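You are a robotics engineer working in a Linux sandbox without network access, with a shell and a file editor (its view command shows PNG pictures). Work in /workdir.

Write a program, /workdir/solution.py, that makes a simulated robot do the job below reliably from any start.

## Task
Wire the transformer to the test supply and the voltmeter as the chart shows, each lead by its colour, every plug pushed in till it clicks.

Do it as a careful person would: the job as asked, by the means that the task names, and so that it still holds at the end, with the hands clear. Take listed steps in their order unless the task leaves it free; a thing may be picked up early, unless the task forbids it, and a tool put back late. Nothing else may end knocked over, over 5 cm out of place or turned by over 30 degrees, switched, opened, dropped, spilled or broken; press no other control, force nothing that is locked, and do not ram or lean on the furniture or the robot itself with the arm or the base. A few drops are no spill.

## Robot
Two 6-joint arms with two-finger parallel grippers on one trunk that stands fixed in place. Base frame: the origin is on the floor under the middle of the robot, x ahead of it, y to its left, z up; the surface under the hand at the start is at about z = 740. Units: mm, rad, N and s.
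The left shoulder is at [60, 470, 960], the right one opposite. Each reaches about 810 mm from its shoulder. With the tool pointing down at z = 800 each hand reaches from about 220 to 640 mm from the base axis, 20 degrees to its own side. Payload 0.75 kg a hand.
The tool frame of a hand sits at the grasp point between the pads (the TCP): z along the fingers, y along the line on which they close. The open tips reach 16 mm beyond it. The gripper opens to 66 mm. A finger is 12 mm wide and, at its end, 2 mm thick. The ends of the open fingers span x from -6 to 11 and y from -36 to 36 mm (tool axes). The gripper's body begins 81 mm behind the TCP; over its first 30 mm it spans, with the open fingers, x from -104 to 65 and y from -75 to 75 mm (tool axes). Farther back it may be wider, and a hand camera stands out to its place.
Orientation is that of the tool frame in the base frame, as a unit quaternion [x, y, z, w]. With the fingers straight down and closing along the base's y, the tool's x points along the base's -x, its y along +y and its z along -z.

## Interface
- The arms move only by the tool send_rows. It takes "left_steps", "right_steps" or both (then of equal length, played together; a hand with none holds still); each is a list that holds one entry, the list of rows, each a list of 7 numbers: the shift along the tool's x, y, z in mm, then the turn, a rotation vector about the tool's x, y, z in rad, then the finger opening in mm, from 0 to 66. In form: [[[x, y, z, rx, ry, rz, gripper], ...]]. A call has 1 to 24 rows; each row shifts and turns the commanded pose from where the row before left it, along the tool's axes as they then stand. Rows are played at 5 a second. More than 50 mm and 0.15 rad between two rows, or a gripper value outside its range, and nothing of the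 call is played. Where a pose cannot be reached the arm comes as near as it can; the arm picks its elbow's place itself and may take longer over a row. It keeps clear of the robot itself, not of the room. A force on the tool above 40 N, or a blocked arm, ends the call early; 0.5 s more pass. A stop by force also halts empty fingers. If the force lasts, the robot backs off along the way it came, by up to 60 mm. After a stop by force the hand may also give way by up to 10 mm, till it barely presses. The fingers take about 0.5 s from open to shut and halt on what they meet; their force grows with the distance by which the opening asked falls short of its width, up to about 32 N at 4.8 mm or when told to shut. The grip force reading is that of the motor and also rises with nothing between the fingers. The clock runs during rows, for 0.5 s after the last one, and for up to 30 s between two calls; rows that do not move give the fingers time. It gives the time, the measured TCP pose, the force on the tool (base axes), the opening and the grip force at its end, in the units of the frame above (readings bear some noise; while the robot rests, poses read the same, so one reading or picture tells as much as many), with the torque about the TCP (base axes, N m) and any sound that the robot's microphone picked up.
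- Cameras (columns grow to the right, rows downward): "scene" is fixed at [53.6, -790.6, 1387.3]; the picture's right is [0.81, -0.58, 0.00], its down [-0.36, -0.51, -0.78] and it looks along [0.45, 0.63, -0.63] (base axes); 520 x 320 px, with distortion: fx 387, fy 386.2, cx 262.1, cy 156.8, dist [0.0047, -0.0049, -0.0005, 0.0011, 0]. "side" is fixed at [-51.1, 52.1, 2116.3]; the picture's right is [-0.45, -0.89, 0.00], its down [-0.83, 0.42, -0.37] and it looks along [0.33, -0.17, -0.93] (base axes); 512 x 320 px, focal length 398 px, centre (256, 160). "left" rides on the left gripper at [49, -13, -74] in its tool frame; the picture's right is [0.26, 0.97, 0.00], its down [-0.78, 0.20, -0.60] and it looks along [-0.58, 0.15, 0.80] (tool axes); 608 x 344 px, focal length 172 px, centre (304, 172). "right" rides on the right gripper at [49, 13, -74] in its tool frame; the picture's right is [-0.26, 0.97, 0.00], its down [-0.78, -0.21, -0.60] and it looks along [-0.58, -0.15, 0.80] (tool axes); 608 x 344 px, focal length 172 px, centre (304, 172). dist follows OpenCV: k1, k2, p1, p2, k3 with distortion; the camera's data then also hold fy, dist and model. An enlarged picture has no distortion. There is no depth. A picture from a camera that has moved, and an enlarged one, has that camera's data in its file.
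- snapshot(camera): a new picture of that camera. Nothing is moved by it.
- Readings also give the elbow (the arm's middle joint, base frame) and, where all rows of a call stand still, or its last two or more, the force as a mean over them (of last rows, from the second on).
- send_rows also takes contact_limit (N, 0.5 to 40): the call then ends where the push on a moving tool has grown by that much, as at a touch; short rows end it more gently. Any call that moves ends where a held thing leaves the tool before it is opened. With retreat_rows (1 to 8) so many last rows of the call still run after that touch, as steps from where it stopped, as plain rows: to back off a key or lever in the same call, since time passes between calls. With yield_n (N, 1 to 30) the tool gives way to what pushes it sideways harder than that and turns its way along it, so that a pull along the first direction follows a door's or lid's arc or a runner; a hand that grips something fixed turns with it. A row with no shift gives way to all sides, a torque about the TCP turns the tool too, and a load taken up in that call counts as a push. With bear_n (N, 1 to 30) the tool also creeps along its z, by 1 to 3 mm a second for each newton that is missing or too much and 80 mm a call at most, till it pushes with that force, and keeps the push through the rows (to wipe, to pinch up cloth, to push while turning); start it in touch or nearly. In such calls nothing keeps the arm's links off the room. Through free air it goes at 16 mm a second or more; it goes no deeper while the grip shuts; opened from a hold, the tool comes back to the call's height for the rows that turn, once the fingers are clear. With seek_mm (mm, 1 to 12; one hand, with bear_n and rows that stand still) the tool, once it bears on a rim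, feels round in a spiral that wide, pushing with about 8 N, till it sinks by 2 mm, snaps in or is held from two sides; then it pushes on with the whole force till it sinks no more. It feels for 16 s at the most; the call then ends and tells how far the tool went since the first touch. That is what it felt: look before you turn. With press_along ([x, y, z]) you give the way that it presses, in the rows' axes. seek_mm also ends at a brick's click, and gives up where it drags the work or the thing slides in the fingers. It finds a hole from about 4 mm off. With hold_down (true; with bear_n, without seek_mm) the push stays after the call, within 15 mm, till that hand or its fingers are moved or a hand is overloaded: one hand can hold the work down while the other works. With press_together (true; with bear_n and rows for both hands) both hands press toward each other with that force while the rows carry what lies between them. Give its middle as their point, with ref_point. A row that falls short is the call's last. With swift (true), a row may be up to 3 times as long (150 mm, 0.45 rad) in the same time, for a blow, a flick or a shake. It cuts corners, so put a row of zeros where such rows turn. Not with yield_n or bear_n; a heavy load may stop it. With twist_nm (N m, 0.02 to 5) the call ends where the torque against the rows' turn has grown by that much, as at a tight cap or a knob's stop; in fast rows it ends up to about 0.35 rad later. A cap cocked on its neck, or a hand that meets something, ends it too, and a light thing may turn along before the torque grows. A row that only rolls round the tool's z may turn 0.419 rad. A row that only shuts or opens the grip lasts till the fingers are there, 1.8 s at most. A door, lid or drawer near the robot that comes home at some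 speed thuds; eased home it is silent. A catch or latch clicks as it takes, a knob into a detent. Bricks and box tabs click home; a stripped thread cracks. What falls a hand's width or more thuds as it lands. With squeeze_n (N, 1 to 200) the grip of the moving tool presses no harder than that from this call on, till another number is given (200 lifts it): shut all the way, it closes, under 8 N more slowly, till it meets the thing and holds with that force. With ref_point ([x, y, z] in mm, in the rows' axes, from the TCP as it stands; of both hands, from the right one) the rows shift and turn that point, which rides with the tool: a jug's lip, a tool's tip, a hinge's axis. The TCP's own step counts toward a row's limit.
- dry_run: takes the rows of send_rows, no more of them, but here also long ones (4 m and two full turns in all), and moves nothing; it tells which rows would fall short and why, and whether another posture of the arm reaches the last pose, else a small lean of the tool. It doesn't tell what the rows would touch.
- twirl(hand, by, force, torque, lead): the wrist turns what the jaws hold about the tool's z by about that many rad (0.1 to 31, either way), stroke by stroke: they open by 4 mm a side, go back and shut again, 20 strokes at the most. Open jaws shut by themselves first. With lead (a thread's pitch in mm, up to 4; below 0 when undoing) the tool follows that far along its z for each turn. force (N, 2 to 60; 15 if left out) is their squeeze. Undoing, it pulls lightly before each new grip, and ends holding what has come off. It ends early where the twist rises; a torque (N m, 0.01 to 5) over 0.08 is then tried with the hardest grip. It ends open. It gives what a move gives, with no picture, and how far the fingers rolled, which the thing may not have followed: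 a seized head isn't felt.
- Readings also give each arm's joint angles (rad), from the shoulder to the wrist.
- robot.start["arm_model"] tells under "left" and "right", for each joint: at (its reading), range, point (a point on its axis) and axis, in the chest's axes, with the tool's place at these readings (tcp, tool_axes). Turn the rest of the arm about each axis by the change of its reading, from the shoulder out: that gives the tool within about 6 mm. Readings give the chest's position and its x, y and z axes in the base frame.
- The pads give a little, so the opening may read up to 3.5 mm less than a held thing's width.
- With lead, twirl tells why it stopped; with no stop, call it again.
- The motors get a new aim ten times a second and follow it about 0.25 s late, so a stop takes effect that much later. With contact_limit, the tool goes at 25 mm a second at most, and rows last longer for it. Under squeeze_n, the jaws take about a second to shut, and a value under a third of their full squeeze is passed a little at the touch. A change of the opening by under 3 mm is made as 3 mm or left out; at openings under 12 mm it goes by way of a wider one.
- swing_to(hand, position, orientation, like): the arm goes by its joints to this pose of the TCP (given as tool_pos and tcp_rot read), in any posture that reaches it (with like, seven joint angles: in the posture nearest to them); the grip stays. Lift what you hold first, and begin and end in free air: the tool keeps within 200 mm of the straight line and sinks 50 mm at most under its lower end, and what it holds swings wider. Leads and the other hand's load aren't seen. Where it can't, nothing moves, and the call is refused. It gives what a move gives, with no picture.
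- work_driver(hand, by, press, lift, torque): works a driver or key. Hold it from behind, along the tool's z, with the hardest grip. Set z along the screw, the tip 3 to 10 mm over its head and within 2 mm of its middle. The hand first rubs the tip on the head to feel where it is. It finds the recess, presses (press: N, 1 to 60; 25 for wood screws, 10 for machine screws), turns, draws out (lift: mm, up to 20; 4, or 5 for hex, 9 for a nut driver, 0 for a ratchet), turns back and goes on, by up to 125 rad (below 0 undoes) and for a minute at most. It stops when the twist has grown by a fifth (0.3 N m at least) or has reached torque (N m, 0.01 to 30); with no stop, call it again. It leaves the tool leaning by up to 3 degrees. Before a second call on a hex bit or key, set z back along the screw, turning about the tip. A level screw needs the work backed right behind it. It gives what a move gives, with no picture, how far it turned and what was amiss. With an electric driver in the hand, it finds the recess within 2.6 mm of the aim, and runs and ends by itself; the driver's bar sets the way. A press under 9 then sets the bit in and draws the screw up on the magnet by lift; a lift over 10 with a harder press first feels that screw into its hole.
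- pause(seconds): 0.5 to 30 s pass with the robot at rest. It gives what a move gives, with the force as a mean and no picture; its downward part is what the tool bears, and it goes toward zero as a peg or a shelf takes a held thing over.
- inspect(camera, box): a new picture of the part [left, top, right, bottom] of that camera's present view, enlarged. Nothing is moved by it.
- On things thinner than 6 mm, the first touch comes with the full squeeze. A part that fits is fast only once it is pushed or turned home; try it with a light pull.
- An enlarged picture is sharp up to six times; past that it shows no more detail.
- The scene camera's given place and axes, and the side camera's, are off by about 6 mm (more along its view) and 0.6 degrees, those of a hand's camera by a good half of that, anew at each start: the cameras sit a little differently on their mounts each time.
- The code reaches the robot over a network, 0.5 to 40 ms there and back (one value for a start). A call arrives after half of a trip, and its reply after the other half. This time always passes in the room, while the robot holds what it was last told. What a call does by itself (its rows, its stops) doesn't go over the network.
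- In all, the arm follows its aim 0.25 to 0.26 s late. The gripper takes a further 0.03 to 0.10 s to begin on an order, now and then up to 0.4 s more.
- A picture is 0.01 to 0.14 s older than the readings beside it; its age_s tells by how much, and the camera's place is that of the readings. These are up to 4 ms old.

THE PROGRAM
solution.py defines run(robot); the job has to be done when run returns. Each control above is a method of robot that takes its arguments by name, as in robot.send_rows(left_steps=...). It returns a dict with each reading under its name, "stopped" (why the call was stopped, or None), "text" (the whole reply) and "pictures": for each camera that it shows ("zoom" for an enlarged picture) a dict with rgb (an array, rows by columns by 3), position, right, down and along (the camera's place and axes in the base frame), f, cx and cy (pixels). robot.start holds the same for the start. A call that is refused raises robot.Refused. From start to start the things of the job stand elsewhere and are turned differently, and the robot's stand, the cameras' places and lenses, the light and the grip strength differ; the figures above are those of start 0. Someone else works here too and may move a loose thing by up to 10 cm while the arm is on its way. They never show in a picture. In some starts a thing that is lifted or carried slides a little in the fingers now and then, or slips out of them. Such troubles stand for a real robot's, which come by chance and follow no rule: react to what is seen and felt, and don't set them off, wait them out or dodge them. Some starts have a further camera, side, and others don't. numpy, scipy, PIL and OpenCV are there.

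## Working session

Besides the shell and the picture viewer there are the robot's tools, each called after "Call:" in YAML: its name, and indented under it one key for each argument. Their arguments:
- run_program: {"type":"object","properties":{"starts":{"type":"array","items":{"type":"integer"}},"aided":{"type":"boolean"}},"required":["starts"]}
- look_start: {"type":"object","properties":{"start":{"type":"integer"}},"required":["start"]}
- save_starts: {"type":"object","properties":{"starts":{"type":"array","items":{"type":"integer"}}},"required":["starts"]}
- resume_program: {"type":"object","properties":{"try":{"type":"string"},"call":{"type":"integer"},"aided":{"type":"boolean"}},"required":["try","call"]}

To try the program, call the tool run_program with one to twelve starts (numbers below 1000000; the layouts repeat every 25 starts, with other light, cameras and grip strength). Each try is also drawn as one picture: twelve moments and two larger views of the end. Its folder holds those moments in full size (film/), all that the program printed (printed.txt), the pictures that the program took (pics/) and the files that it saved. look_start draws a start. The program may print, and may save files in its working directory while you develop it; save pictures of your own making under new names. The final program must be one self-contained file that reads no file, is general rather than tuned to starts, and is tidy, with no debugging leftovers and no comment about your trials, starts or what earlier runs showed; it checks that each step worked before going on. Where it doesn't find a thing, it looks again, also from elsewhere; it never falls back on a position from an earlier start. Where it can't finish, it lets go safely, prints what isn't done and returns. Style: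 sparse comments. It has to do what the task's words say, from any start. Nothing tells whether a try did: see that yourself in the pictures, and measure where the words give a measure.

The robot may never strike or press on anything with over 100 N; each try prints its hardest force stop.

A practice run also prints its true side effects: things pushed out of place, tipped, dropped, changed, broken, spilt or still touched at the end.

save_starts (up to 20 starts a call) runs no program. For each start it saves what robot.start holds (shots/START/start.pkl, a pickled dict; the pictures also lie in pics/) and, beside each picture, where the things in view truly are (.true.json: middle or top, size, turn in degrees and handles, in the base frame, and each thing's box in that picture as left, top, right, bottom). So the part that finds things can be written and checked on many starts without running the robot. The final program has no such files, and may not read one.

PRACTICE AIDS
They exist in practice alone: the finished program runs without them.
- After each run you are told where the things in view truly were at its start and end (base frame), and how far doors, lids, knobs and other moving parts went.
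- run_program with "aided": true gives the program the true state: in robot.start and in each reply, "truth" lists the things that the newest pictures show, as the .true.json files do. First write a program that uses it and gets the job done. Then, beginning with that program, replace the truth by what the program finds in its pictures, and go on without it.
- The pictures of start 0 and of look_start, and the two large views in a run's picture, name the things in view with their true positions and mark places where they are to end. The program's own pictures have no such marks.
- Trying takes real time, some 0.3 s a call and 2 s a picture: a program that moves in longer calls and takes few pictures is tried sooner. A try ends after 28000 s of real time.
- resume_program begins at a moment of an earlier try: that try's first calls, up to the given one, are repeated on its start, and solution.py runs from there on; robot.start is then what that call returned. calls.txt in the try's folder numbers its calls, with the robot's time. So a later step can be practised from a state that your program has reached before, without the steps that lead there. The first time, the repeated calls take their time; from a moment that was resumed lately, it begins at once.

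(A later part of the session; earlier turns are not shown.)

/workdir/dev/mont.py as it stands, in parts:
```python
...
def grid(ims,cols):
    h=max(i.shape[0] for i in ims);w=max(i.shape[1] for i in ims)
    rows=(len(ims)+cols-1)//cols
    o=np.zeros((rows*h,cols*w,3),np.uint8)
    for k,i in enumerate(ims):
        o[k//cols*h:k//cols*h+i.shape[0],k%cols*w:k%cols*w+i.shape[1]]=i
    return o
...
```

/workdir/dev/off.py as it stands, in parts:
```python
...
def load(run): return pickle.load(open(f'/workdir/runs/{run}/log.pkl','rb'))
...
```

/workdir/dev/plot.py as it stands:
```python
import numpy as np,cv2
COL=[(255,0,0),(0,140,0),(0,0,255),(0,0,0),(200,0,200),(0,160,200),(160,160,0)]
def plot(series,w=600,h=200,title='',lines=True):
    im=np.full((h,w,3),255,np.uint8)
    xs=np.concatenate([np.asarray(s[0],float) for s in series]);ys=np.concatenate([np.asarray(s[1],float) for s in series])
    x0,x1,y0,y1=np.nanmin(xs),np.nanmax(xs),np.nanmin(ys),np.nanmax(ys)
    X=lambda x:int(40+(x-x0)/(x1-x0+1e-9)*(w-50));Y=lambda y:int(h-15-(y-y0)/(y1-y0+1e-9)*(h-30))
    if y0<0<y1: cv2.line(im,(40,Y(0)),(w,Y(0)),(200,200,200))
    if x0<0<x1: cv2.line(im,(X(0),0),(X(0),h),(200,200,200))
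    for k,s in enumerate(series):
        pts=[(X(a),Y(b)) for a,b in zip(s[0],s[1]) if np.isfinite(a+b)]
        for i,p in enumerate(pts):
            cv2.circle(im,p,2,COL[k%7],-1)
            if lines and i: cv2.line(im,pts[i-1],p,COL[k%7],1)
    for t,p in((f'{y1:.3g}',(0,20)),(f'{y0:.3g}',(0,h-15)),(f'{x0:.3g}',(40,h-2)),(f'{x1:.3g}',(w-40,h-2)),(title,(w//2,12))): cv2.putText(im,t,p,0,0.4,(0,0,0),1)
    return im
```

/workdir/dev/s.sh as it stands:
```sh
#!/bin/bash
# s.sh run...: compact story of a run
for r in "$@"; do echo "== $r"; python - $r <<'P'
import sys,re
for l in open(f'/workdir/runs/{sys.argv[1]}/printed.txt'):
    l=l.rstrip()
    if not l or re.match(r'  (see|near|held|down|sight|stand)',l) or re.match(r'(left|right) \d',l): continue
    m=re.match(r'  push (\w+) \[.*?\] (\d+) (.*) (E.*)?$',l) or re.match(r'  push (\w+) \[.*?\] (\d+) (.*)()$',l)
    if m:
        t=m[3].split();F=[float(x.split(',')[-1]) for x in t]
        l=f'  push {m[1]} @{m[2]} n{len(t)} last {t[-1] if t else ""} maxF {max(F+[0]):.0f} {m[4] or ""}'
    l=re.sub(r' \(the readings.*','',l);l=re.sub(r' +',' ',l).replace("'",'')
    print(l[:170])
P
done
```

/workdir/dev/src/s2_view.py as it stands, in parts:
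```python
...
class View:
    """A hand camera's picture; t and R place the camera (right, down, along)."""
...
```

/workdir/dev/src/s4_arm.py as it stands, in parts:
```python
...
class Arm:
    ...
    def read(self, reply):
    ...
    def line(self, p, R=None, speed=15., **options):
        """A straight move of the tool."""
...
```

```bash
cd /workdir/dev; ./s.sh 023_start4 023_start10 023_start24 | cut -c1-170
```

```text
== 023_start4
brown [-129. 170. 8.] 17 -> supply L (left, 30, 0) t 51.8 82
 push True @157 n23 last 19:12.2,-0.2,0.6,23 maxF 28 E[-1.3 -0.7 0.6] y-0 p0/0
brown [-101. 107. 7.] -43 -> primary 230 V (left, 30, 16) t 102.2 168
 push True @242 n22 last 19:12.3,0.2,0.5,24 maxF 24 E[-1.2 -1.2 0.4] y2 p0/-1
blue [-31. 236. 7.] -79 -> supply N None t 153.1 255
TROUBLE the blue plug cannot be brought within reach of supply N 255
green [-58. -57. 8.] -8 -> transformer earth (right, 30, 0) t 160.2 264
 push True @335 n21 last 17:13.5,-0.2,0.2,17 maxF 27 E[-1. -0.8 0.2] y-1 p-0/0
green [-53. 25. 7.] -37 -> supply earth (left, 35, 0) t 207.0 346
TROUBLE the green plug is not where it was 350
green [-54. 23. 7.] -37 -> supply earth (left, 35, 0) t 219.7 362
 STOP 373 stopped in row 5 (left hand): the force on the tool passed its limit at 40 N
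 go room -4 [-1. 0.56 1.77 1.02 0.62 1.45] [ -29. 205. -378. -420. -123. 861.]
 push False @454 n22 last 14:1.7,-0.4,0.4,11 maxF 27 E[-1.8 0. 0.5] y-1 p-0/0
 push True @523 n26 last 15:12.5,0.1,-0.3,19 maxF 27 E[-1. 0.5 -0.3] y-1 p-0/0
blue [-22. 314. 7.] 15 -> supply N (left, 30, 0) t 311.4 543
 push True @619 n16 last 7:13.5,0.5,-0.0,10 maxF 20 E[-1. -0.2 -0. ] y166 p0/-1
blue [-56. 223. 8.] -28 -> primary 0 (left, 30, 24) t 362.7 630
TROUBLE the fingers shut to 0.0 mm, not on the blue plug 638
blue [-47. 236. 7.] -31 -> primary 0 (left, 35, 24) t 374.7 646
 STOP 651 stopped in row 4 (left hand): the force on the tool passed its limit at 40 N
TROUBLE the fingers shut to 2.2 mm, not on the blue plug 654
blue [-85. 303. 4.] 123 -> primary 0 None t 389.1 671
 relocate left 5 0 False [-100. 280. 6.47]
TROUBLE what the fingers hold does not look like the blue plug 683
blue [-87. 299. 9.] 123 -> primary 0 None t 426.1 693
 relocate left 5 0 False [-100. 280. 6.47]
blue [-83. 300. 7.] 20 -> primary 0 (left, 30, 0) t 469.3 720
 push True @807 n21 last 19:12.6,0.5,0.1,31 maxF 31 E[-0.9 0.1 0.2] y-0 p-0/0
red [-166. 1. 6.] -79 -> secondary 24 V (right, 20, 24) t 529.9 820
 push True @903 n27 last 22:13.6,2.1,0.9,21 maxF 29 E[-0.9 0.6 0.8] y2 p0/0
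red [-24. 58. 6.] 124 -> voltmeter V None t 601.4 960
TROUBLE the red plug cannot be brought within reach of voltmeter V 960
red [-16. 44. 8.] -56 -> voltmeter V None t 633.3 1034
TROUBLE the red plug cannot be brought within reach of voltmeter V 1034
red [-16. 46. 7.] -56 -> voltmeter V None t 646.5 1078
TROUBLE the red plug cannot be brought within reach of voltmeter V 1078
TROUBLE no loose red plug is to be seen 1190
red [-16. 44. 8.] -56 -> voltmeter V None t 692.7 1198
TROUBLE the red plug cannot be brought within reach of voltmeter V 1198
red [-24. 57. 6.] 123 -> voltmeter V None t 712.7 1250
TROUBLE the red plug cannot be brought within reach of voltmeter V 1250
black [ -74. -276. 7.] 3 -> voltmeter COM (right, 35, -8) t 718.5 1259
 push True @1334 n23 last 19:12.8,0.8,1.1,20 maxF 24 E[-1.7 0.3 -0. ] y0 p0/1
black [ -67. -341. 7.] -36 -> secondary 0 (right, 30, 0) t 770.8 1345
 push True @1487 n40 last 19:13.6,0.2,0.4,13 maxF 28 E[-1.9 -0.3 0.4] y0 p0/1
seated 9 time 873.7 866.5
== 023_start10
green [-73. 25. 6.] -24 -> transformer earth (left, 30, 0) t 54.0 83
 push True @155 n21 last 17:12.4,-0.2,0.3,14 maxF 26 E[-1.1 -0.8 -0.7] y-1 p0/1
green [-102. -39. 6.] -33 -> supply earth (left, 35, -8) t 107.8 166
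 push True @242 n23 last 17:12.0,-1.1,-0.2,16 maxF 23 E[-1.5 -1.7 -0.2] y-0 p0/0
blue [-66. 232. 8.] 12 -> supply N (left, 30, 0) t 163.7 255
 push True @320 n17 last 13:12.8,-0.3,0.7,8 maxF 22 E[-1.7 -0.8 0.7] y1 p0/1
blue [-81. 303. 7.] 12 -> primary 0 (left, 30, 0) t 208.7 331
 push True @392 n16 last 10:11.9,-0.4,1.2,18 maxF 25 E[-1.6 -0.9 0.1] y-0 p0/2
brown [-152. 19. 7.] -13 -> primary 230 V (right, 20, 0) t 254.0 405
 push True @479 n22 last 20:9.5,-0.3,0.4,20 maxF 37 E[-5. -0.8 0.1] y0 p1/1
brown [-120. 109. 6.] 42 -> supply L (left, 30, -16) t 307.0 490
 push True @561 n20 last 14:12.7,-1.2,0.2,12 maxF 25 E[-1.8 -1.9 0.2] y-1 p0/1
red [ -45. -171. 8.] -1 -> voltmeter V (right, 35, 0) t 361.0 574
 push True @639 n18 last 10:12.8,0.9,0.4,13 maxF 20 E[-1.7 0.3 0.4] y0 p0/-1
red [ -46. -245. 8.] 11 -> secondary 24 V (right, 20, 0) t 406.7 650
 push True @726 n23 last 17:15.8,1.6,0.6,18 maxF 27 E[2.4 1. 0.7] y1 p-0/0
black [-138. -180. 6.] 28 -> voltmeter COM (right, 35, 24) t 464.2 756
 push True @821 n18 last 12:12.1,0.9,0.0,14 maxF 22 E[-1.4 0.1 -0. ] y-0 p0/-1
black [-125. -301. 6.] -47 -> secondary 0 (right, 30, 0) t 513.0 832
TROUBLE the plug does not lie in the fingers as it should 868
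black [-81. -33. 5.] 51 -> secondary 0 (right, 30, 16) t 554.1 882
TROUBLE the black plug is not where it was 885
black [-82. -33. 4.] 51 -> secondary 0 (right, 30, 16) t 565.1 893
TROUBLE the black plug is not where it was 896
black [-82. -34. 4.] 51 -> secondary 0 (right, 30, 16) t 576.0 904
 push True @975 n21 last 17:12.0,1.1,0.7,24 maxF 30 E[-1.5 0.5 0.6] y0 p0/0
seated 10 time 644.1 637.1
== 023_start24
brown [-103. 193. 7.] 18 -> supply L (left, 30, 0) t 50.2 84
 push True @156 n21 last 17:13.3,0.2,0.9,15 maxF 18 E[-1.2 -0.4 0.8] y-0 p0/1
brown [-78. 130. 7.] -30 -> primary 230 V (left, 30, 8) t 97.5 167
 push True @256 n29 last 29:12.6,2.2,0.5,25 maxF 33 E[-0.9 0.7 0.3] y1 p0/1
green [-83. 57. 6.] 23 -> transformer earth (left, 30, -24) t 154.5 271
 push True @351 n25 last 21:12.9,0.1,0.6,28 maxF 28 E[-0.6 -0.1 0.5] y-2 p0/1
 STOP 356 stopped in row 4 (left hand): the force on the tool passed its limit at 40 N
 go room 4 [-0.47 -0.55 2.33 0.22 1.11 2.43] [-486. 1146. -794. 283. -445. -588.]
green [-54. -6. 8.] -21 -> supply earth (left, 35, -16) t 211.4 363
 push True @446 n18 last 14:12.4,0.2,-0.0,15 maxF 21 E[-5.1 4.6 0. ] y-1 p-0/0
blue [-13. 306. 7.] 23 -> supply N (left, 30, -24) t 272.2 459
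 go room 9 [-0.88 0.47 1.89 0.81 0.53 1.59] [ -3. -6. 8. 15. -10. -19.]
 push True @533 n22 last 17:13.2,0.4,0.5,12 maxF 20 E[-5.3 4.8 0.5] y-1 p0/1
blue [-44. 368. 8.] 27 -> primary 0 (left, 30, 0) t 322.6 544
 push False @595 n10 last 13:0.5,0.3,0.6,21 maxF 30 E[-4. 4.6 0.5] y-2 p0/3
 push False @637 n11 last 14:-0.8,0.9,-0.3,25 maxF 25 E[-5.3 5.4 0.7] y-0 p-0/2
 push False @675 n10 last 13:-1.3,0.2,0.3,25 maxF 25 E[-5.8 5.6 1.3] y0 p-0/0
TROUBLE the plug did not click into primary 0 679
blue [-103. 71. 7.] -59 -> primary 0 (left, 30, -8) t 414.9 700
 SHORT 701 time: 423.1
left_tool_pos: [359.1, 126.3, 856.6]
left_tcp_rot: [0.85, -0.398, 0.317, 0.139]
left_force: [-8.2, 6.8, 5.2]
left_moment: [-0.01, -0.24, 0.22]
left_finger_gap: 49.9
left_grasp_force: 0.0
left_joint angles: [0.857, 0.246, 0.0, 2.189, -2.087, 0.005, -1.075]
left_elbow: [146.0, 371.2, 1235.
 go room 4 [-0.85 0.64 1.62 2.73 -0.45 0.65] [ -1. -391. 564. -647. 450. 425.]
 push False @766 n10 last 13:-0.9,1.4,-1.0,23 maxF 23 E[-5.4 4.8 -0.9] y-2 p-0/0
 push False @806 n11 last 13:-1.2,0.6,-0.0,25 maxF 25 E[-5.7 5. 0. ] y-1 p-0/0
 push False @844 n10 last 14:-1.4,0.2,0.3,20 maxF 29 E[-5.9 6.3 1.5] y1 p-0/0
TROUBLE the plug did not click into primary 0 848
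blue [-77. 55. 7.] -52 -> primary 0 (left, 30, 16) t 519.4 869
 push False @921 n11 last 13:-0.2,0.7,-0.4,16 maxF 31 E[-4.7 5. -0.2] y0 p-0/1
 push False @960 n11 last 14:-1.8,0.3,0.2,15 maxF 30 E[-6.3 4.7 -0.7] y0 p-0/0
 push False @998 n10 last 13:-1.9,0.6,-0.3,16 maxF 32 E[-6.4 5. -0.2] y0 p-0/0
TROUBLE the plug did not click into primary 0 1002
blue [-76. 59. 7.] -52 -> primary 0 (left, 30, 16) t 612.5 1023
 push False @1076 n11 last 13:-1.3,0.4,-0.2,25 maxF 25 E[-5.8 4.8 -0.2] y0 p-0/0
 push False @1113 n10 last 13:-1.9,0.6,-0.2,37 maxF 37 E[-6.4 4.9 -1.1] y0 p-0/0
 push False @1151 n10 last 13:-1.8,1.5,-0.7,13 maxF 30 E[-6.3 5.5 0.5] y0 p-0/0
TROUBLE the plug did not click into primary 0 1155
blue [-79. 56. 7.] -53 -> primary 0 (left, 30, -8) t 706.1 1176
 push False @1241 n11 last 14:-1.9,-0.1,0.3,30 maxF 30 E[-6.4 5.4 -0.7] y-1 p-0/0
TROUBLE the plug does not lie in the fingers as it should 1264
blue [-77. 59. 8.] -52 -> primary 0 (left, 30, 16) t 786.0 1285
 push False @1338 n11 last 13:0.1,1.4,-0.8,13 maxF 29 E[-3.4 5.7 -0.6] y0 p-0/0
 push False @1377 n10 last 13:-1.0,0.8,-0.2,16 maxF 33 E[-4.5 5.3 -0.2] y0 p-0/-1
 push False @1416 n10 last 13:-0.8,0.5,-0.2,31 maxF 31 E[-4.3 6. 0.8] y0 p-0/0
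TROUBLE the plug did not click into primary 0 1420
blue [-76. 55. 6.] -51 -> primary 0 (left, 30, 16) t 881.7 1441
 push False @1494 n11 last 13:0.2,1.0,-0.5,16 maxF 31 E[-3.3 5.4 -0.3] y1 p-0/1
 push False @1532 n10 last 14:-1.4,0.2,-0.0,22 maxF 31 E[-4.9 5.7 0.1] y1 p-0/0
 push False @1571 n11 last 13:-1.0,0.6,-0.3,23 maxF 37 E[-4.5 6.2 0.8] y-0 p-0/1
TROUBLE the plug did not click into primary 0 1575
blue [-79. 57. 7.] -53 -> primary 0 (left, 30, -8) t 975.2 1596
 push False @1661 n10 last 14:-0.3,0.9,-0.2,25 maxF 28 E[-3.8 5.2 -0.1] y1 p-0/1
 push False @1701 n11 last 14:-1.0,0.9,-0.4,25 maxF 27 E[-4.5 5.1 0.7] y-0 p-0/-1
 push False @1741 n11 last 13:-0.6,0.9,-0.7,18 maxF 29 E[-4.1 6.4 1.5] y1 p-0/1
TROUBLE the plug did not click into primary 0 1745
red [-109. -98. 7.] 9 -> secondary 24 V (right, 30, 0) t 1075.3 1762
 push False @1827 n11 last 14:-1.0,1.0,0.7,26 maxF 26 E[ 0.5 4.5 -1.3] y0 p-0/0
 push False @1867 n11 last 14:-0.6,1.2,0.5,27 maxF 27 E[0.9 4.7 0.5] y0 p0/1
 push False @1906 n11 last 13:-0.5,1.1,0.3,12 maxF 21 E[1. 5.6 1.4] y-0 p-0/1
TROUBLE the plug did not click into secondary 24 V 1910
red [-85. -91. 7.] -2 -> secondary 24 V (right, 30, 0) t 1159.6 1929
 push False @1983 n11 last 13:1.3,0.6,0.7,16 maxF 21 E[ 2.8 4.4 -1.4] y-1 p0/2
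 push False @2036 n11 last 13:-1.7,0.6,0.1,16 maxF 21 E[-0.2 4.2 -1.8] y-0 p-0/1
 push False @2075 n11 last 13:-0.6,1.2,0.7,16 maxF 23 E[0.9 4.8 0.6] y1 p0/0
TROUBLE the plug did not click into secondary 24 V 2079
red [-82. -87. 7.] -3 -> secondary 24 V (right, 30, 0) t 1244.4 2098
 push False @2149 n11 last 13:0.6,2.2,1.0,14 maxF 24 E[ 2.1 4.5 -2. ] y-1 p0/0
 push False @2189 n10 last 14:-1.7,0.5,0.3,21 maxF 21 E[-0.2 6. -1.7] y0 p0/2
 push False @2228 n11 last 14:-0.8,0.5,0.4,19 maxF 22 E[-0.3 5. 0.4] y0 p0/0
TROUBLE the plug did not click into secondary 24 V 2232
red [-82. -89. 7.] -4 -> secondary 24 V (right, 30, 0) t 1320.7 2251
 push False @2303 n10 last 14:-1.1,0.4,0.7,13 maxF 24 E[-0.6 4. -0.3] y-0 p0/1
 push False @2341 n11 last 14:0.6,1.8,0.6,17 maxF 25 E[ 1.1 4.1 -1.4] y0 p0/-1
 push False @2382 n12 last 13:1.1,1.0,0.6,20 maxF 22 E[1.6 4.6 0.6] y-0 p-0/1
TROUBLE the plug did not click into secondary 24 V 2386
red [-83. -90. 6.] -2 -> secondary 24 V (right, 30, 0) t 1397.2 2405
 push False @2482 n23 last 20:17.7,7.4,0.5,28 maxF 38 E[12.2 4.8 -1.5] y0 p0/-2
 push False @2555 n28 last 23:20.6,11.7,1.8,29 maxF 35 E[11.1 5.1 0.6] y0 p0/3
 push False @2590 n9 last 0:18.2,2.9,0.9,3 maxF 18 E[11.7 3.4 2.9] y-0 p0/1
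TROUBLE the plug did not click into secondary 24 V 2594
red [-81. -85. 7.] 0 -> secondary 24 V (right, 30, 0) t 1495.1 2613
 push False @2661 n9 last 0:19.3,1.1,1.2,6 maxF 17 E[9.8 4.7 0.1] y-0 p0/0
TROUBLE the plug did not click into secondary 24 V 2667
red [ -73. -184. 6.] -25 -> secondary 24 V (right, 30, 0) t 1534.2 2679
 push False @2730 n11 last 0:19.1,0.9,-1.1,6 maxF 18 E[10.6 4.3 -0.1] y0 p-0/0
TROUBLE the plug did not click into secondary 24 V 2736
black [ -77. -259. 6.] -17 -> voltmeter COM (right, 30, 0) t 1575.8 2748
 push True @2804 n13 last 5:12.2,0.8,-0.4,10 maxF 20 E[ 9.7 4.3 -0.3] y-1 p-0/0
black [ -96. -326. 6.] -37 -> secondary 0 (right, 30, 0) t 1618.0 2815
 push False @2873 n14 last 2:18.2,-0.6,-0.7,11 maxF 21 E[ 9.7 4. -0.6] y-0 p-0/0
TROUBLE the plug did not click into secondary 0 2879
 push False @2933 n20 last 24:17.4,-1.1,0.6,26 maxF 30 E[4.9 4.4 0.6] y-1 p-0/0
TROUBLE the plug did not click into secondary 0 2937
 go room 7 [ 0.47 -0.55 2.33 -0.22 1.11 -2.43] [ -8. -12. 5. 10. -8. -11.]
TROUBLE no loose black plug is to be seen 2988
 go room 7 [ 0.47 -0.55 2.33 -0.22 1.11 -2.43] [-13. -10. -1. 15. 0. -25.]
TROUBLE no loose black plug is to be seen 3037
TROUBLE the fingers shut to 0.0 mm, not on the red plug 3050
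TROUBLE the fingers shut to 0.0 mm, not on the red plug 3064
REOPEN primary 230 V None
 STOP 3130 stopped in row 1 (right hand): the force on the tool passed its limit at 40 N
 push False @3132 n18 last 24:10.6,0.3,0.3,3 maxF 29 E[-2.9 5.9 0.3] y-3 p-0/0
TROUBLE the plug did not click into primary 230 V 3136
 STOP 3206 stopped in row 1 (right hand): the force on the tool passed its limit at 40 N
 push False @3208 n27 last 35:13.9,1.2,0.4,3 maxF 40 E[0.4 6.7 0.4] y-3 p-0/0
TROUBLE the plug did not click into primary 230 V 3212
 go room 32 [ 0.22 -0.1 2.49 -0.42 0.3 -2.49] [ -7. 16. -8. 66. -12. -60.]
TROUBLE no loose brown plug is to be seen 3299
 go room 8 [ 0.47 -0.55 2.33 -0.22 1.11 -2.43] [-17. -0. 6. 17. -14. -23.]
 go room 33 [ 0.22 -0.1 2.49 -0.42 0.3 -2.49] [ -3. 16. -9. 61. -8. -57.]
TROUBLE no loose brown plug is to be seen 3378
REOPEN transformer earth None
TROUBLE no plug is to be seen in transformer earth 3402
TROUBLE no plug is to be seen in transformer earth 3409
TROUBLE no plug is to be seen in transformer earth 3416
TROUBLE no plug is to be seen in transformer earth 3423
TROUBLE no plug is to be seen in transformer earth 3430
TROUBLE no loose green plug is to be seen 3520
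seated 4 time 2050.4 2043.2
```

View /workdir/runs/023_start4/film.png

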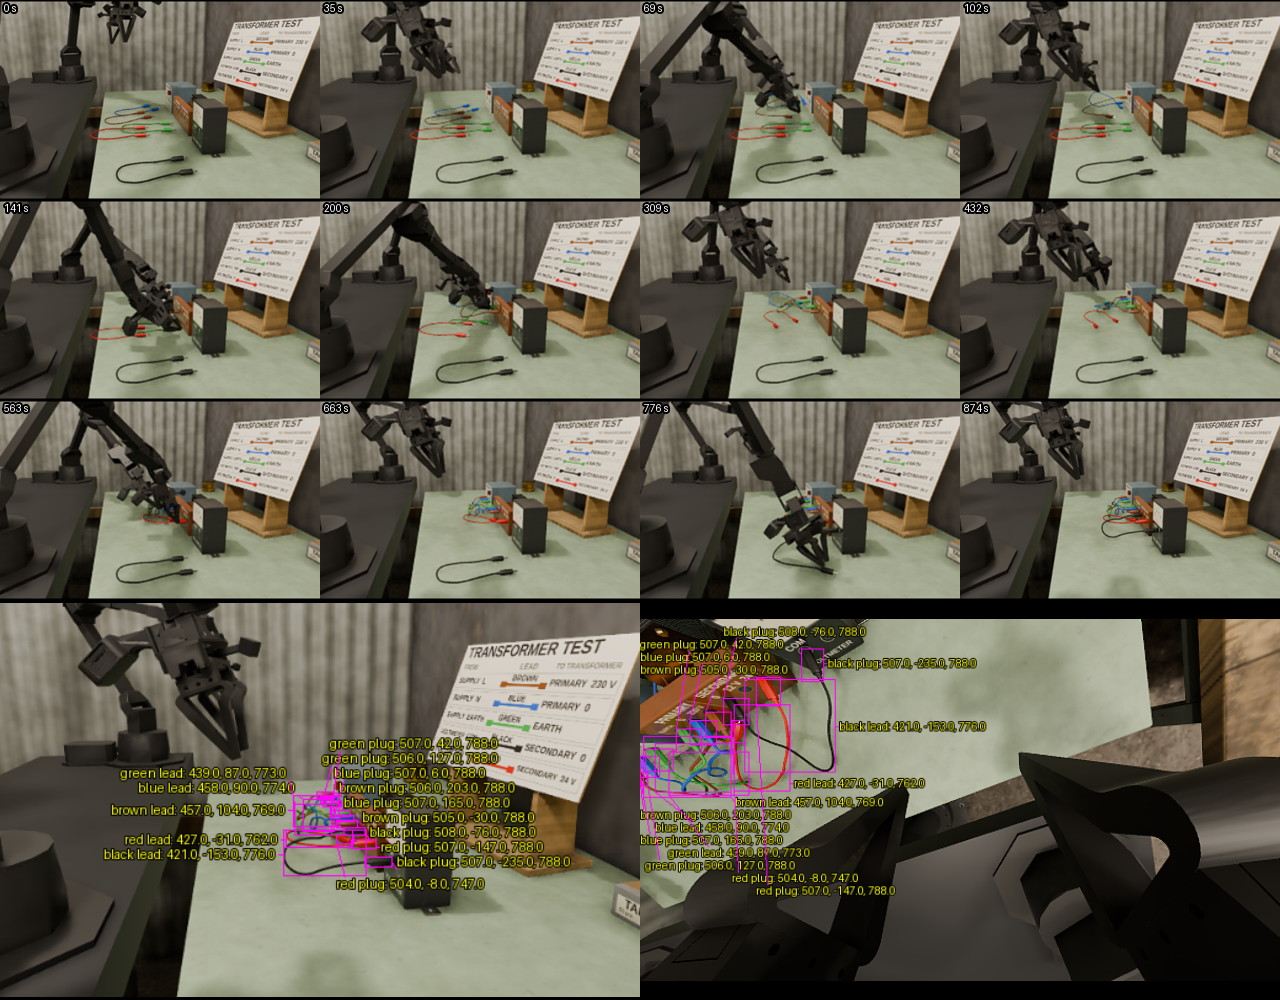

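```bash
cd /workdir; ls runs/023_start24 runs/023_start24/film; ls runs/023_start24/pics | head -5; ls runs/023_start24/pics | wc -l; du -sh runs; df -h /workdir | tail -1; cat dev/b3.py; cat dev/g.py; cat dev/off.py; cat dev/mont.py; head -5 runs/023_start24/calls.txt | cut -c1-200
```

```text
runs/023_start24:
calls.txt
film
film.png
log.pkl
pics
printed.txt
solution.py

runs/023_start24/film:
00_0s.png
01_47s.png
02_121s.png
03_191s.png
04_297s.png
05_455s.png
06_692s.png
07_852s.png
08_1049s.png
09_1291s.png
10_1760s.png
11_2050s.png
000_left.json
000_left.png
000_right.json
000_right.png
000_scene.json
1114
5.0G	runs
/dev/vda        252G  6.4G   75G   8% /
exec(open('off.py').read())
# usage: b3.py run logindex... (plug notes at or after the index)
L=load(sys.argv[1]);ims=[]
idx=[i for i,e in enumerate(L) if e[0]=='plug']
want=[]
for x in sys.argv[2:]:
    if '-' in x: a,b=map(int,x.split('-'));want+=[i for i in idx if a<=i<=b]
    else: want.append(min(i for i in idx if i>=int(x)))
for i in want:
    n,kw,r=L[i]
    v=View(L[i-1][2]['pictures']['zoom'],kw['t'],kw['R']);v.mask=kw['mask']
    pl=fit_plug(v,Plug(kw['colour'],kw['p'],kw['A']),kw['sigma']);d=pl.debug
    im=v.rgb[:,:,::-1].astype(np.uint8).copy()
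    im[cv2.morphologyEx(v.mask,cv2.MORPH_GRADIENT,np.ones((2,2),np.uint8))>0]=(255,255,0)
    for a,b,ok in zip(d['uv'],d['found'],d['ok']):
        cv2.circle(im,tuple(np.int32(a+.5)),1,(0,255,255))
        if ok: cv2.circle(im,tuple(np.int32(b+.5)),1,(255,0,255))
    cv2.putText(im,f'{i} {pl.score:.2f} {pl.fit:.2f}',(110,20),0,.6,(0,0,255),2)
    ims.append(im[:,104:504])
cv2.imwrite('../v/m.png',cv2.resize(grid(ims,5),None,fx=.75,fy=.75,interpolation=cv2.INTER_AREA))
import sys,cv2,glob
sys.path.insert(0,'/workdir/dev')
from mont import grid
# usage: g.py cols scale [r] files...
cols=int(sys.argv[1]); sc=float(sys.argv[2]); fs=sys.argv[3:]
rot=fs[0]=='r'
if rot: fs=fs[1:]
ims=[]
for f in fs:
    im=cv2.imread(f)
    if rot and im.shape[1]==608: im=im[::-1,::-1].copy()
    im=cv2.resize(im,None,fx=sc,fy=sc,interpolation=cv2.INTER_AREA if sc<1 else cv2.INTER_CUBIC)
    cv2.putText(im,f.split('/')[-1][:-4],(3,14),0,0.5,(0,255,255),1)
    ims.append(im)
cv2.imwrite('/workdir/v/m.png',grid(ims,cols))
import glob,pickle,sys,time
for f in sorted(glob.glob('/workdir/dev/src/s*.py')): exec(compile(open(f).read(),f,'exec'))
from mont import grid
from plot import plot
np.set_printoptions(precision=2,suppress=True,linewidth=220)
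def load(run): return pickle.load(open(f'/workdir/runs/{run}/log.pkl','rb'))
class Fake:
    def __init__(s,L): s.start=L[0][2]
def lags(run):
    L=load(run);A={h:Arm(Fake(L),h) for h in('left','right')};cmd={h:None for h in A};out=[]
    for i,(n,kw,r) in enumerate(L):
        if n=='swing_to': h=kw['hand'];cmd[h]=(np.array(kw['position']),Rotation.from_quat(kw['orientation']).as_matrix());dq=None
        elif n=='send_rows':
            h='left' if 'left_steps' in kw else 'right'
            if cmd[h] is None: A[h].read(r);continue
            p,R=cmd[h];hist=[(p,R)]
            for row in kw[h+'_steps'][0]: p=p+R@row[:3];R=R@rot(np.array(row[3:6]));hist.append((p,R))
            cmd[h]=(p,R)
        else: continue
        a=A[h];a.cal[:]=0;q0=a.q.copy();a.read(r)
        if r['stopped'] or 'as far' in r['text']: cmd[h]=None;continue
        aim=a.nearest(*cmd[h])
        if aim is None: continue
        out.append((i,n,h,a.q.copy(),a.q-q0,aim-a.q,np.array(r[h+'_force'])))
    return out
import pickle,cv2,numpy as np,sys
def load(s): return pickle.load(open(f'/workdir/shots/{s}/start.pkl','rb'))
def grid(ims,cols):
    h=max(i.shape[0] for i in ims);w=max(i.shape[1] for i in ims)
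    rows=(len(ims)+cols-1)//cols
    o=np.zeros((rows*h,cols*w,3),np.uint8)
    for k,i in enumerate(ims):
        o[k//cols*h:k//cols*h+i.shape[0],k%cols*w:k%cols*w+i.shape[1]]=i
    return o
if __name__=='__main__':
    cam=sys.argv[1]; ims=[]
    for s in range(int(sys.argv[2]),int(sys.argv[3])):
        d=load(s)
        if cam not in d['pictures']: continue
        im=d['pictures'][cam]['rgb'][:,:,::-1].copy()
        cv2.putText(im,str(s),(5,20),0,0.7,(0,255,255),2)
        ims.append(im)
    cv2.imwrite('/workdir/v/m.png',grid(ims,3))
1 3.2 s swing_to
2 6.3 s swing_to
3 9.0 s send_rows
4 9.0 s snapshot
5 9.5 s inspect
```

```bash
cd /workdir/dev; cat > d1.py <<'E'
exec(open('off.py').read())
# usage: d1.py run lo hi [cols scale]: top views of scans
L=load(sys.argv[1]);lo,hi=int(sys.argv[2]),int(sys.argv[3]);ims=[]
cols=int(sys.argv[4]) if len(sys.argv)>4 else 4
sc=float(sys.argv[5]) if len(sys.argv)>5 else .6
for i,(n,kw,r) in enumerate(L):
    if n=='scan' and lo<=i<=hi:
        pic=list(L[i-1][2]['pictures'].values())[0]
        v=View(pic,kw['t'],kw['R'])
        im=v.rgb[::-1,::-1,::-1].astype(np.uint8).copy()
        im=im[90:]
        cv2.putText(im,str(i),(5,20),0,.7,(0,0,255),2);ims.append(im)
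cv2.imwrite('../v/m.png',cv2.resize(grid(ims,cols),None,fx=sc,fy=sc,interpolation=cv2.INTER_AREA))
E
python d1.py 023_start4 0 830 3 .8
```

```text
(no output)
```

View /workdir/v/m.png

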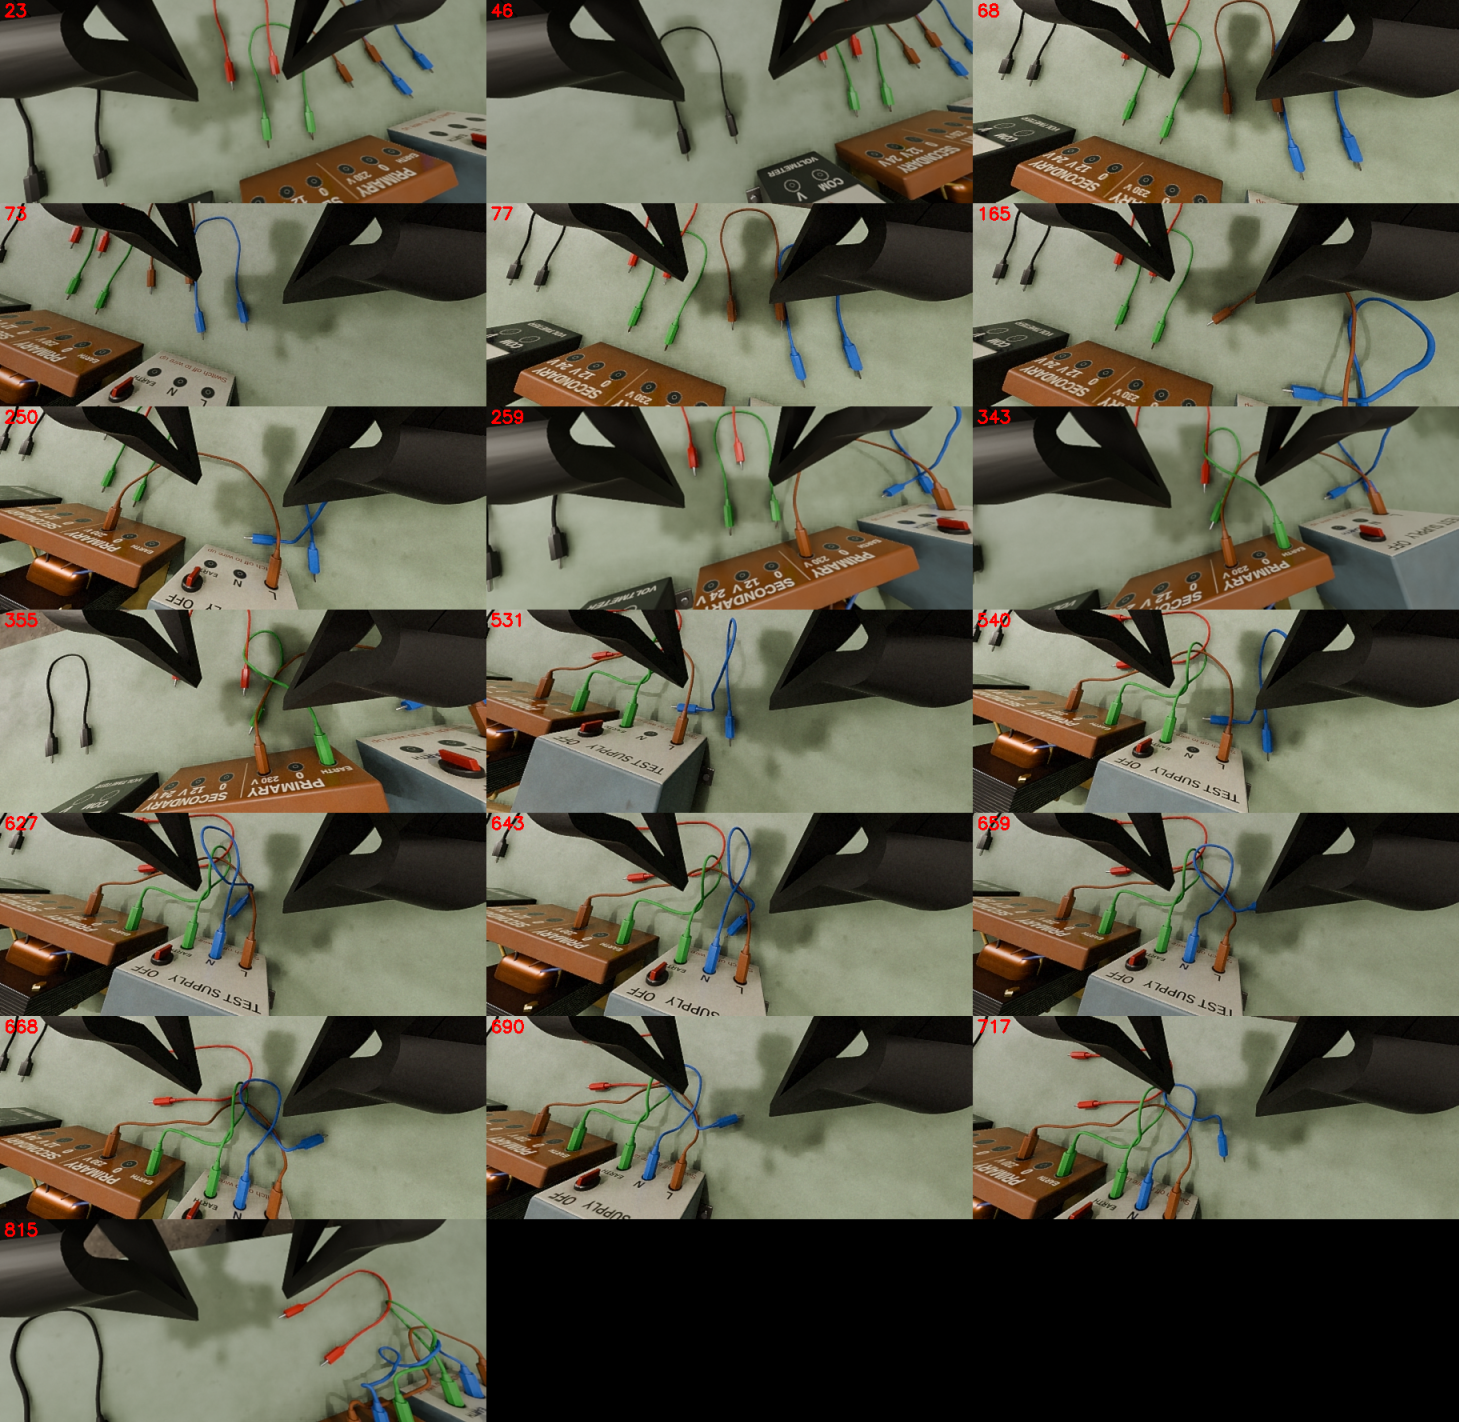

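```bash
cd /workdir/dev; ls ../shots | tr '\n' ' '; ls ../runs | tr '\n' ' '; cat > d2.py <<'E'
import json,glob,numpy as np,cv2,pickle
from mont import grid
C=dict(brown=(30,80,150),blue=(255,100,0),green=(0,180,0),black=(0,0,0),red=(0,0,255))
ims=[]
for s in range(25):
    T={}
    for f in glob.glob(f'../shots/{s}/**/*.true.json',recursive=True):
        d=json.load(open(f));d=d if isinstance(d,list) else d.get('things',d)
        for t in d: T[(t['name'],tuple(t['centre']))]=t
    T=list(T.values())
    o=np.array([t for t in T if 'transf' in t['name']][0]['centre'])+[-68,-3.5,0]
    im=np.full((170,390,3),255,np.uint8)
    px=lambda p:(int(200-p[1]*.45),int(12-p[0]*.45))
    for a,b in((281,154),(116,-116),(-152,-252)): cv2.line(im,px((0,a)),px((0,b)),(90,90,90),3)
    for c in C:
        P=[t for t in T if t['name']==c+' plug']
        if len(P)<2: continue
        q=[np.array(t['centre'])-o for t in P];ax=[np.array([np.cos(np.radians(t['yaw']+90)),np.sin(np.radians(t['yaw']+90)),0]) for t in P]
        for p,a,t in zip(q,ax,P):
            cv2.line(im,px(p+13*a),px(p-17*a),C[c],5);cv2.line(im,px(p+26*a),px(p-165*a),C[c],1)
            if t['centre'][2]>746.8: cv2.circle(im,px(p),10,(255,0,255),1)
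        m=(q[0]+q[1])/2-165*ax[0];w=(q[0]-q[1])/2
        pts=[px(m+w*np.cos(u)-36*ax[0]*np.sin(u)) for u in np.linspace(0,np.pi,12)]
        cv2.polylines(im,[np.array(pts)],False,C[c],1)
    cv2.putText(im,str(s),(3,160),0,.7,(0,0,0),2);cv2.rectangle(im,(0,0),(389,169),(0,0,0),1);ims.append(im)
cv2.imwrite('../v/m.png',grid(ims,4))
E
python d2.py
```

```text
0 1 10 11 12 13 14 15 16 17 18 19 2 20 21 22 23 24 3 4 5 6 7 8 9 003_start0 004_start1 004_start3 004_start8 005_start3 007_start13 007_start2 007_start22 007_start6 008_start0 008_start3 009_start3 010_start3 011_start3 012_start3 013_start3 014_start3 015_start3 016_start3 017_start3 018_start3 019_start3 020_start3 021_start3 022_start26 022_start28 022_start31 023_start10 023_start24 023_start4 
```

View /workdir/v/m.png

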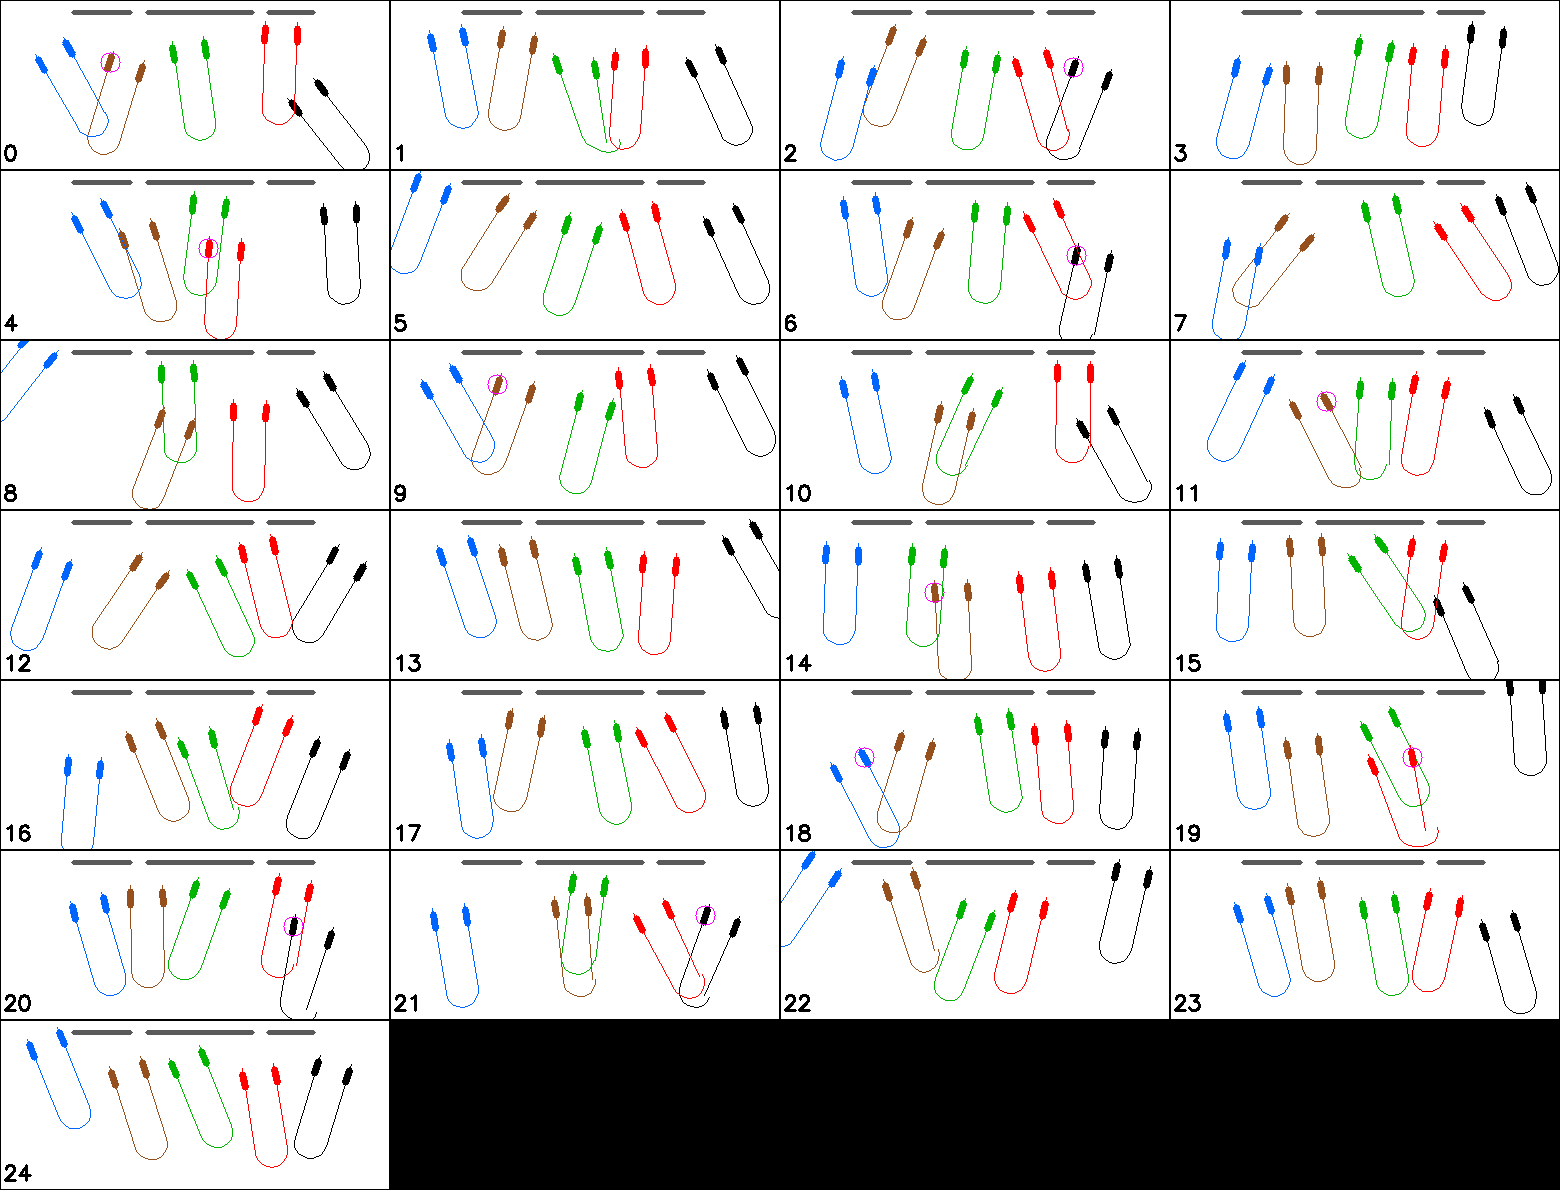

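```bash
cd /workdir/dev; cat > d3.py <<'E'
exec(open('off.py').read())
L=load(sys.argv[1]);lo,hi=int(sys.argv[2]),int(sys.argv[3])
last=None
for i,(n,kw,r) in enumerate(L):
    if r and r.get('truth'):
        t=[t for t in r['truth'] if 'transf' in t['name']]
        if t:
            s=(np.round(t[0]['centre'],0).tolist(),round(t[0]['yaw']))
            if s!=last: print('T',i,s);last=s
    if lo<=i<=hi and n=='send_rows':
        h='left' if 'left_steps' in kw else 'right'
        print(i,h,len(kw[h+'_steps'][0]),r[h+'_tool_pos'],r[h+'_force'],r[h+'_finger_gap'],r.get('heard'),r['stopped'])
E
python d3.py 023_start24 346 362 | head -50; python d1.py 023_start24 160 545 3 .8
```

```text
T 0 ([587.0, -50.0, 792.0], -90)
347 left 1 [474.7, 32.8, 800.9] [-24.6, 9.3, 0.4] 11.7 None None
349 left 1 [476.2, 33.5, 800.7] [-26.3, 7.4, 4.6] 11.7 snap None
351 left 1 [476.0, 32.4, 801.0] [3.9, -5.0, -0.2] 11.7 None None
352 left 1 [475.9, 32.4, 801.0] [0.4, -1.7, -0.8] 11.7 None None
353 left 3 [475.1, 32.4, 800.5] [-2.7, 2.5, -0.9] 21.6 None None
354 left 5 [444.1, 32.5, 834.0] [10.7, -19.0, -11.1] 22.3 None None
T 356 ([583.0, -45.0, 792.0], -94)
356 left 16 [424.1, 57.1, 840.2] [-6.7, 7.7, 1.7] 22.3 None stopped in row 4 (left hand): the force on the tool passed its limit at 40 N (the readings are from after the stop); the commanded pose is now the measured one
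357 left 15 [288.9, 395.3, 999.9] [9.7, -5.1, 1.0] 22.3 None None
358 right 13 [418.2, -78.0, 861.7] [-1.2, -2.5, -8.2] 66.0 None None
T 1326 ([584.0, -45.0, 792.0], -94)
T 1790 ([586.0, -45.0, 792.0], -93)
T 1791 ([587.0, -45.0, 792.0], -92)
T 1792 ([588.0, -46.0, 792.0], -92)
T 1793 ([588.0, -46.0, 792.0], -91)
T 1870 ([588.0, -45.0, 792.0], -91)
T 1981 ([588.0, -46.0, 792.0], -91)
T 2177 ([588.0, -45.0, 792.0], -91)
T 2226 ([588.0, -46.0, 792.0], -91)
T 2301 ([589.0, -46.0, 792.0], -91)
T 2466 ([590.0, -46.0, 792.0], -90)
T 2470 ([591.0, -46.0, 792.0], -90)
T 2474 ([593.0, -46.0, 792.0], -89)
T 2476 ([593.0, -46.0, 792.0], -88)
T 2478 ([594.0, -46.0, 792.0], -88)
T 2480 ([595.0, -46.0, 792.0], -87)
T 2543 ([596.0, -46.0, 792.0], -87)
T 2551 ([597.0, -46.0, 792.0], -86)
T 2553 ([599.0, -46.0, 792.0], -85)
T 3152 ([599.0, -45.0, 792.0], -85)
T 3180 ([600.0, -45.0, 792.0], -85)
T 3200 ([601.0, -45.0, 792.0], -86)
```

View /workdir/v/m.png

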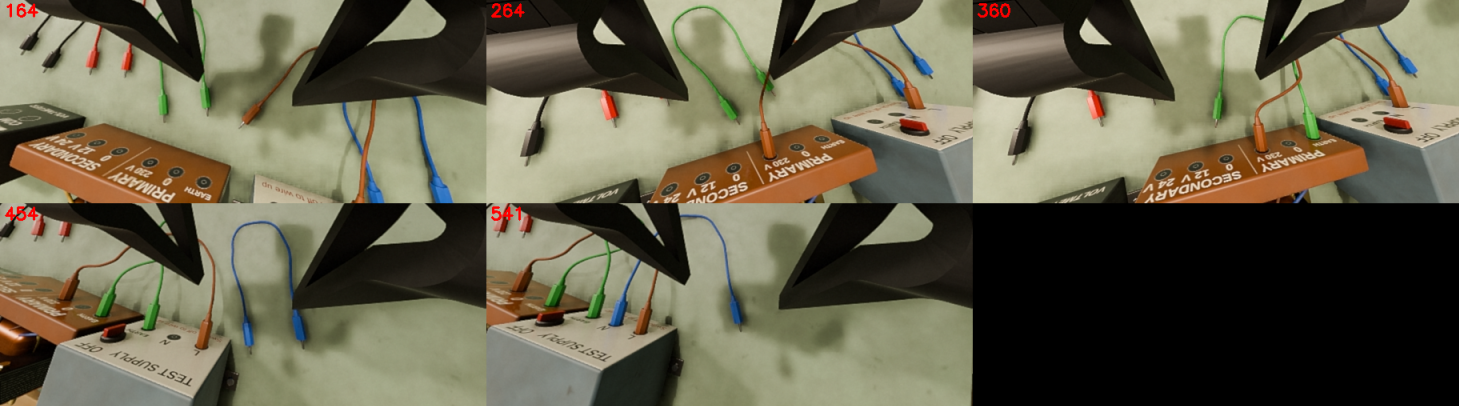

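```bash
cd /workdir/dev; cat > d4.py <<'E'
exec(open('off.py').read())
# usage: d4.py run lo hi [cols scale]: all pictures
L=load(sys.argv[1]);lo,hi=int(sys.argv[2]),int(sys.argv[3]);ims=[]
cols=int(sys.argv[4]) if len(sys.argv)>4 else 3
sc=float(sys.argv[5]) if len(sys.argv)>5 else .7
for i,(n,kw,r) in enumerate(L):
    if n in('inspect','snapshot') and lo<=i<=hi:
        im=list(r['pictures'].values())[0]['rgb'][::-1,::-1,::-1].copy()
        cv2.putText(im,f"{i} {kw['camera']}",(5,20),0,.7,(0,0,255),2);ims.append(im)
cv2.imwrite('../v/m.png',cv2.resize(grid(ims,cols),None,fx=sc,fy=sc,interpolation=cv2.INTER_AREA))
E
python d4.py 023_start24 270 352 3 .8; python d3.py 023_start24 272 310 | grep -v '^T' | cut -c1-110
```

```text
272 left 17 [411.5, -10.5, 801.0] [-7.8, 15.0, 4.9] 49.9 None None
275 left 4 [410.6, -9.6, 777.4] [1.2, -2.5, 4.5] 25.8 None None
276 left 3 [412.1, -11.1, 768.3] [-8.4, 14.7, 6.2] 25.8 None None
277 left 1 [412.1, -12.5, 763.4] [-1.0, 2.2, 5.0] 25.8 None None
278 left 1 [409.8, -10.3, 757.4] [2.4, -2.2, 4.0] 25.8 None None
279 left 3 [409.1, -11.5, 757.1] [6.7, -12.9, 6.3] 12.0 None None
282 left 5 [408.5, -9.4, 804.9] [1.2, -1.3, -9.0] 12.0 None None
283 left 4 [412.8, 29.2, 814.4] [9.8, -17.2, -8.3] 12.0 None None
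286 left 3 [433.7, 31.7, 807.3] [-9.4, 12.0, 3.7] 11.7 None None
287 right 16 [479.0, -126.0, 800.7] [-10.4, -7.9, 6.4] 66.0 None None
293 left 3 [438.5, 30.5, 801.8] [-2.6, 3.3, 4.5] 11.7 None None
294 left 3 [444.8, 34.0, 796.8] [-9.4, 13.5, 2.6] 11.7 None None
295 left 3 [455.1, 32.9, 800.2] [-8.2, 10.7, 3.8] 11.7 None None
298 left 1 [456.7, 33.1, 798.4] [0.9, -3.8, 4.3] 11.7 None None
299 left 1 [460.3, 33.2, 800.4] [-10.4, 13.8, 3.1] 11.7 None None
301 left 1 [462.5, 30.6, 801.8] [-3.4, 2.6, 5.6] 11.7 None None
303 left 1 [462.7, 33.3, 799.6] [-10.5, 12.6, 3.4] 11.7 None None
305 left 1 [463.2, 33.1, 800.1] [2.6, -4.1, -4.2] 11.7 None None
307 left 1 [464.1, 32.1, 800.7] [-9.7, 8.6, 2.9] 11.7 None None
309 left 1 [464.2, 32.1, 800.6] [-9.9, 7.6, 4.0] 11.7 None None
```

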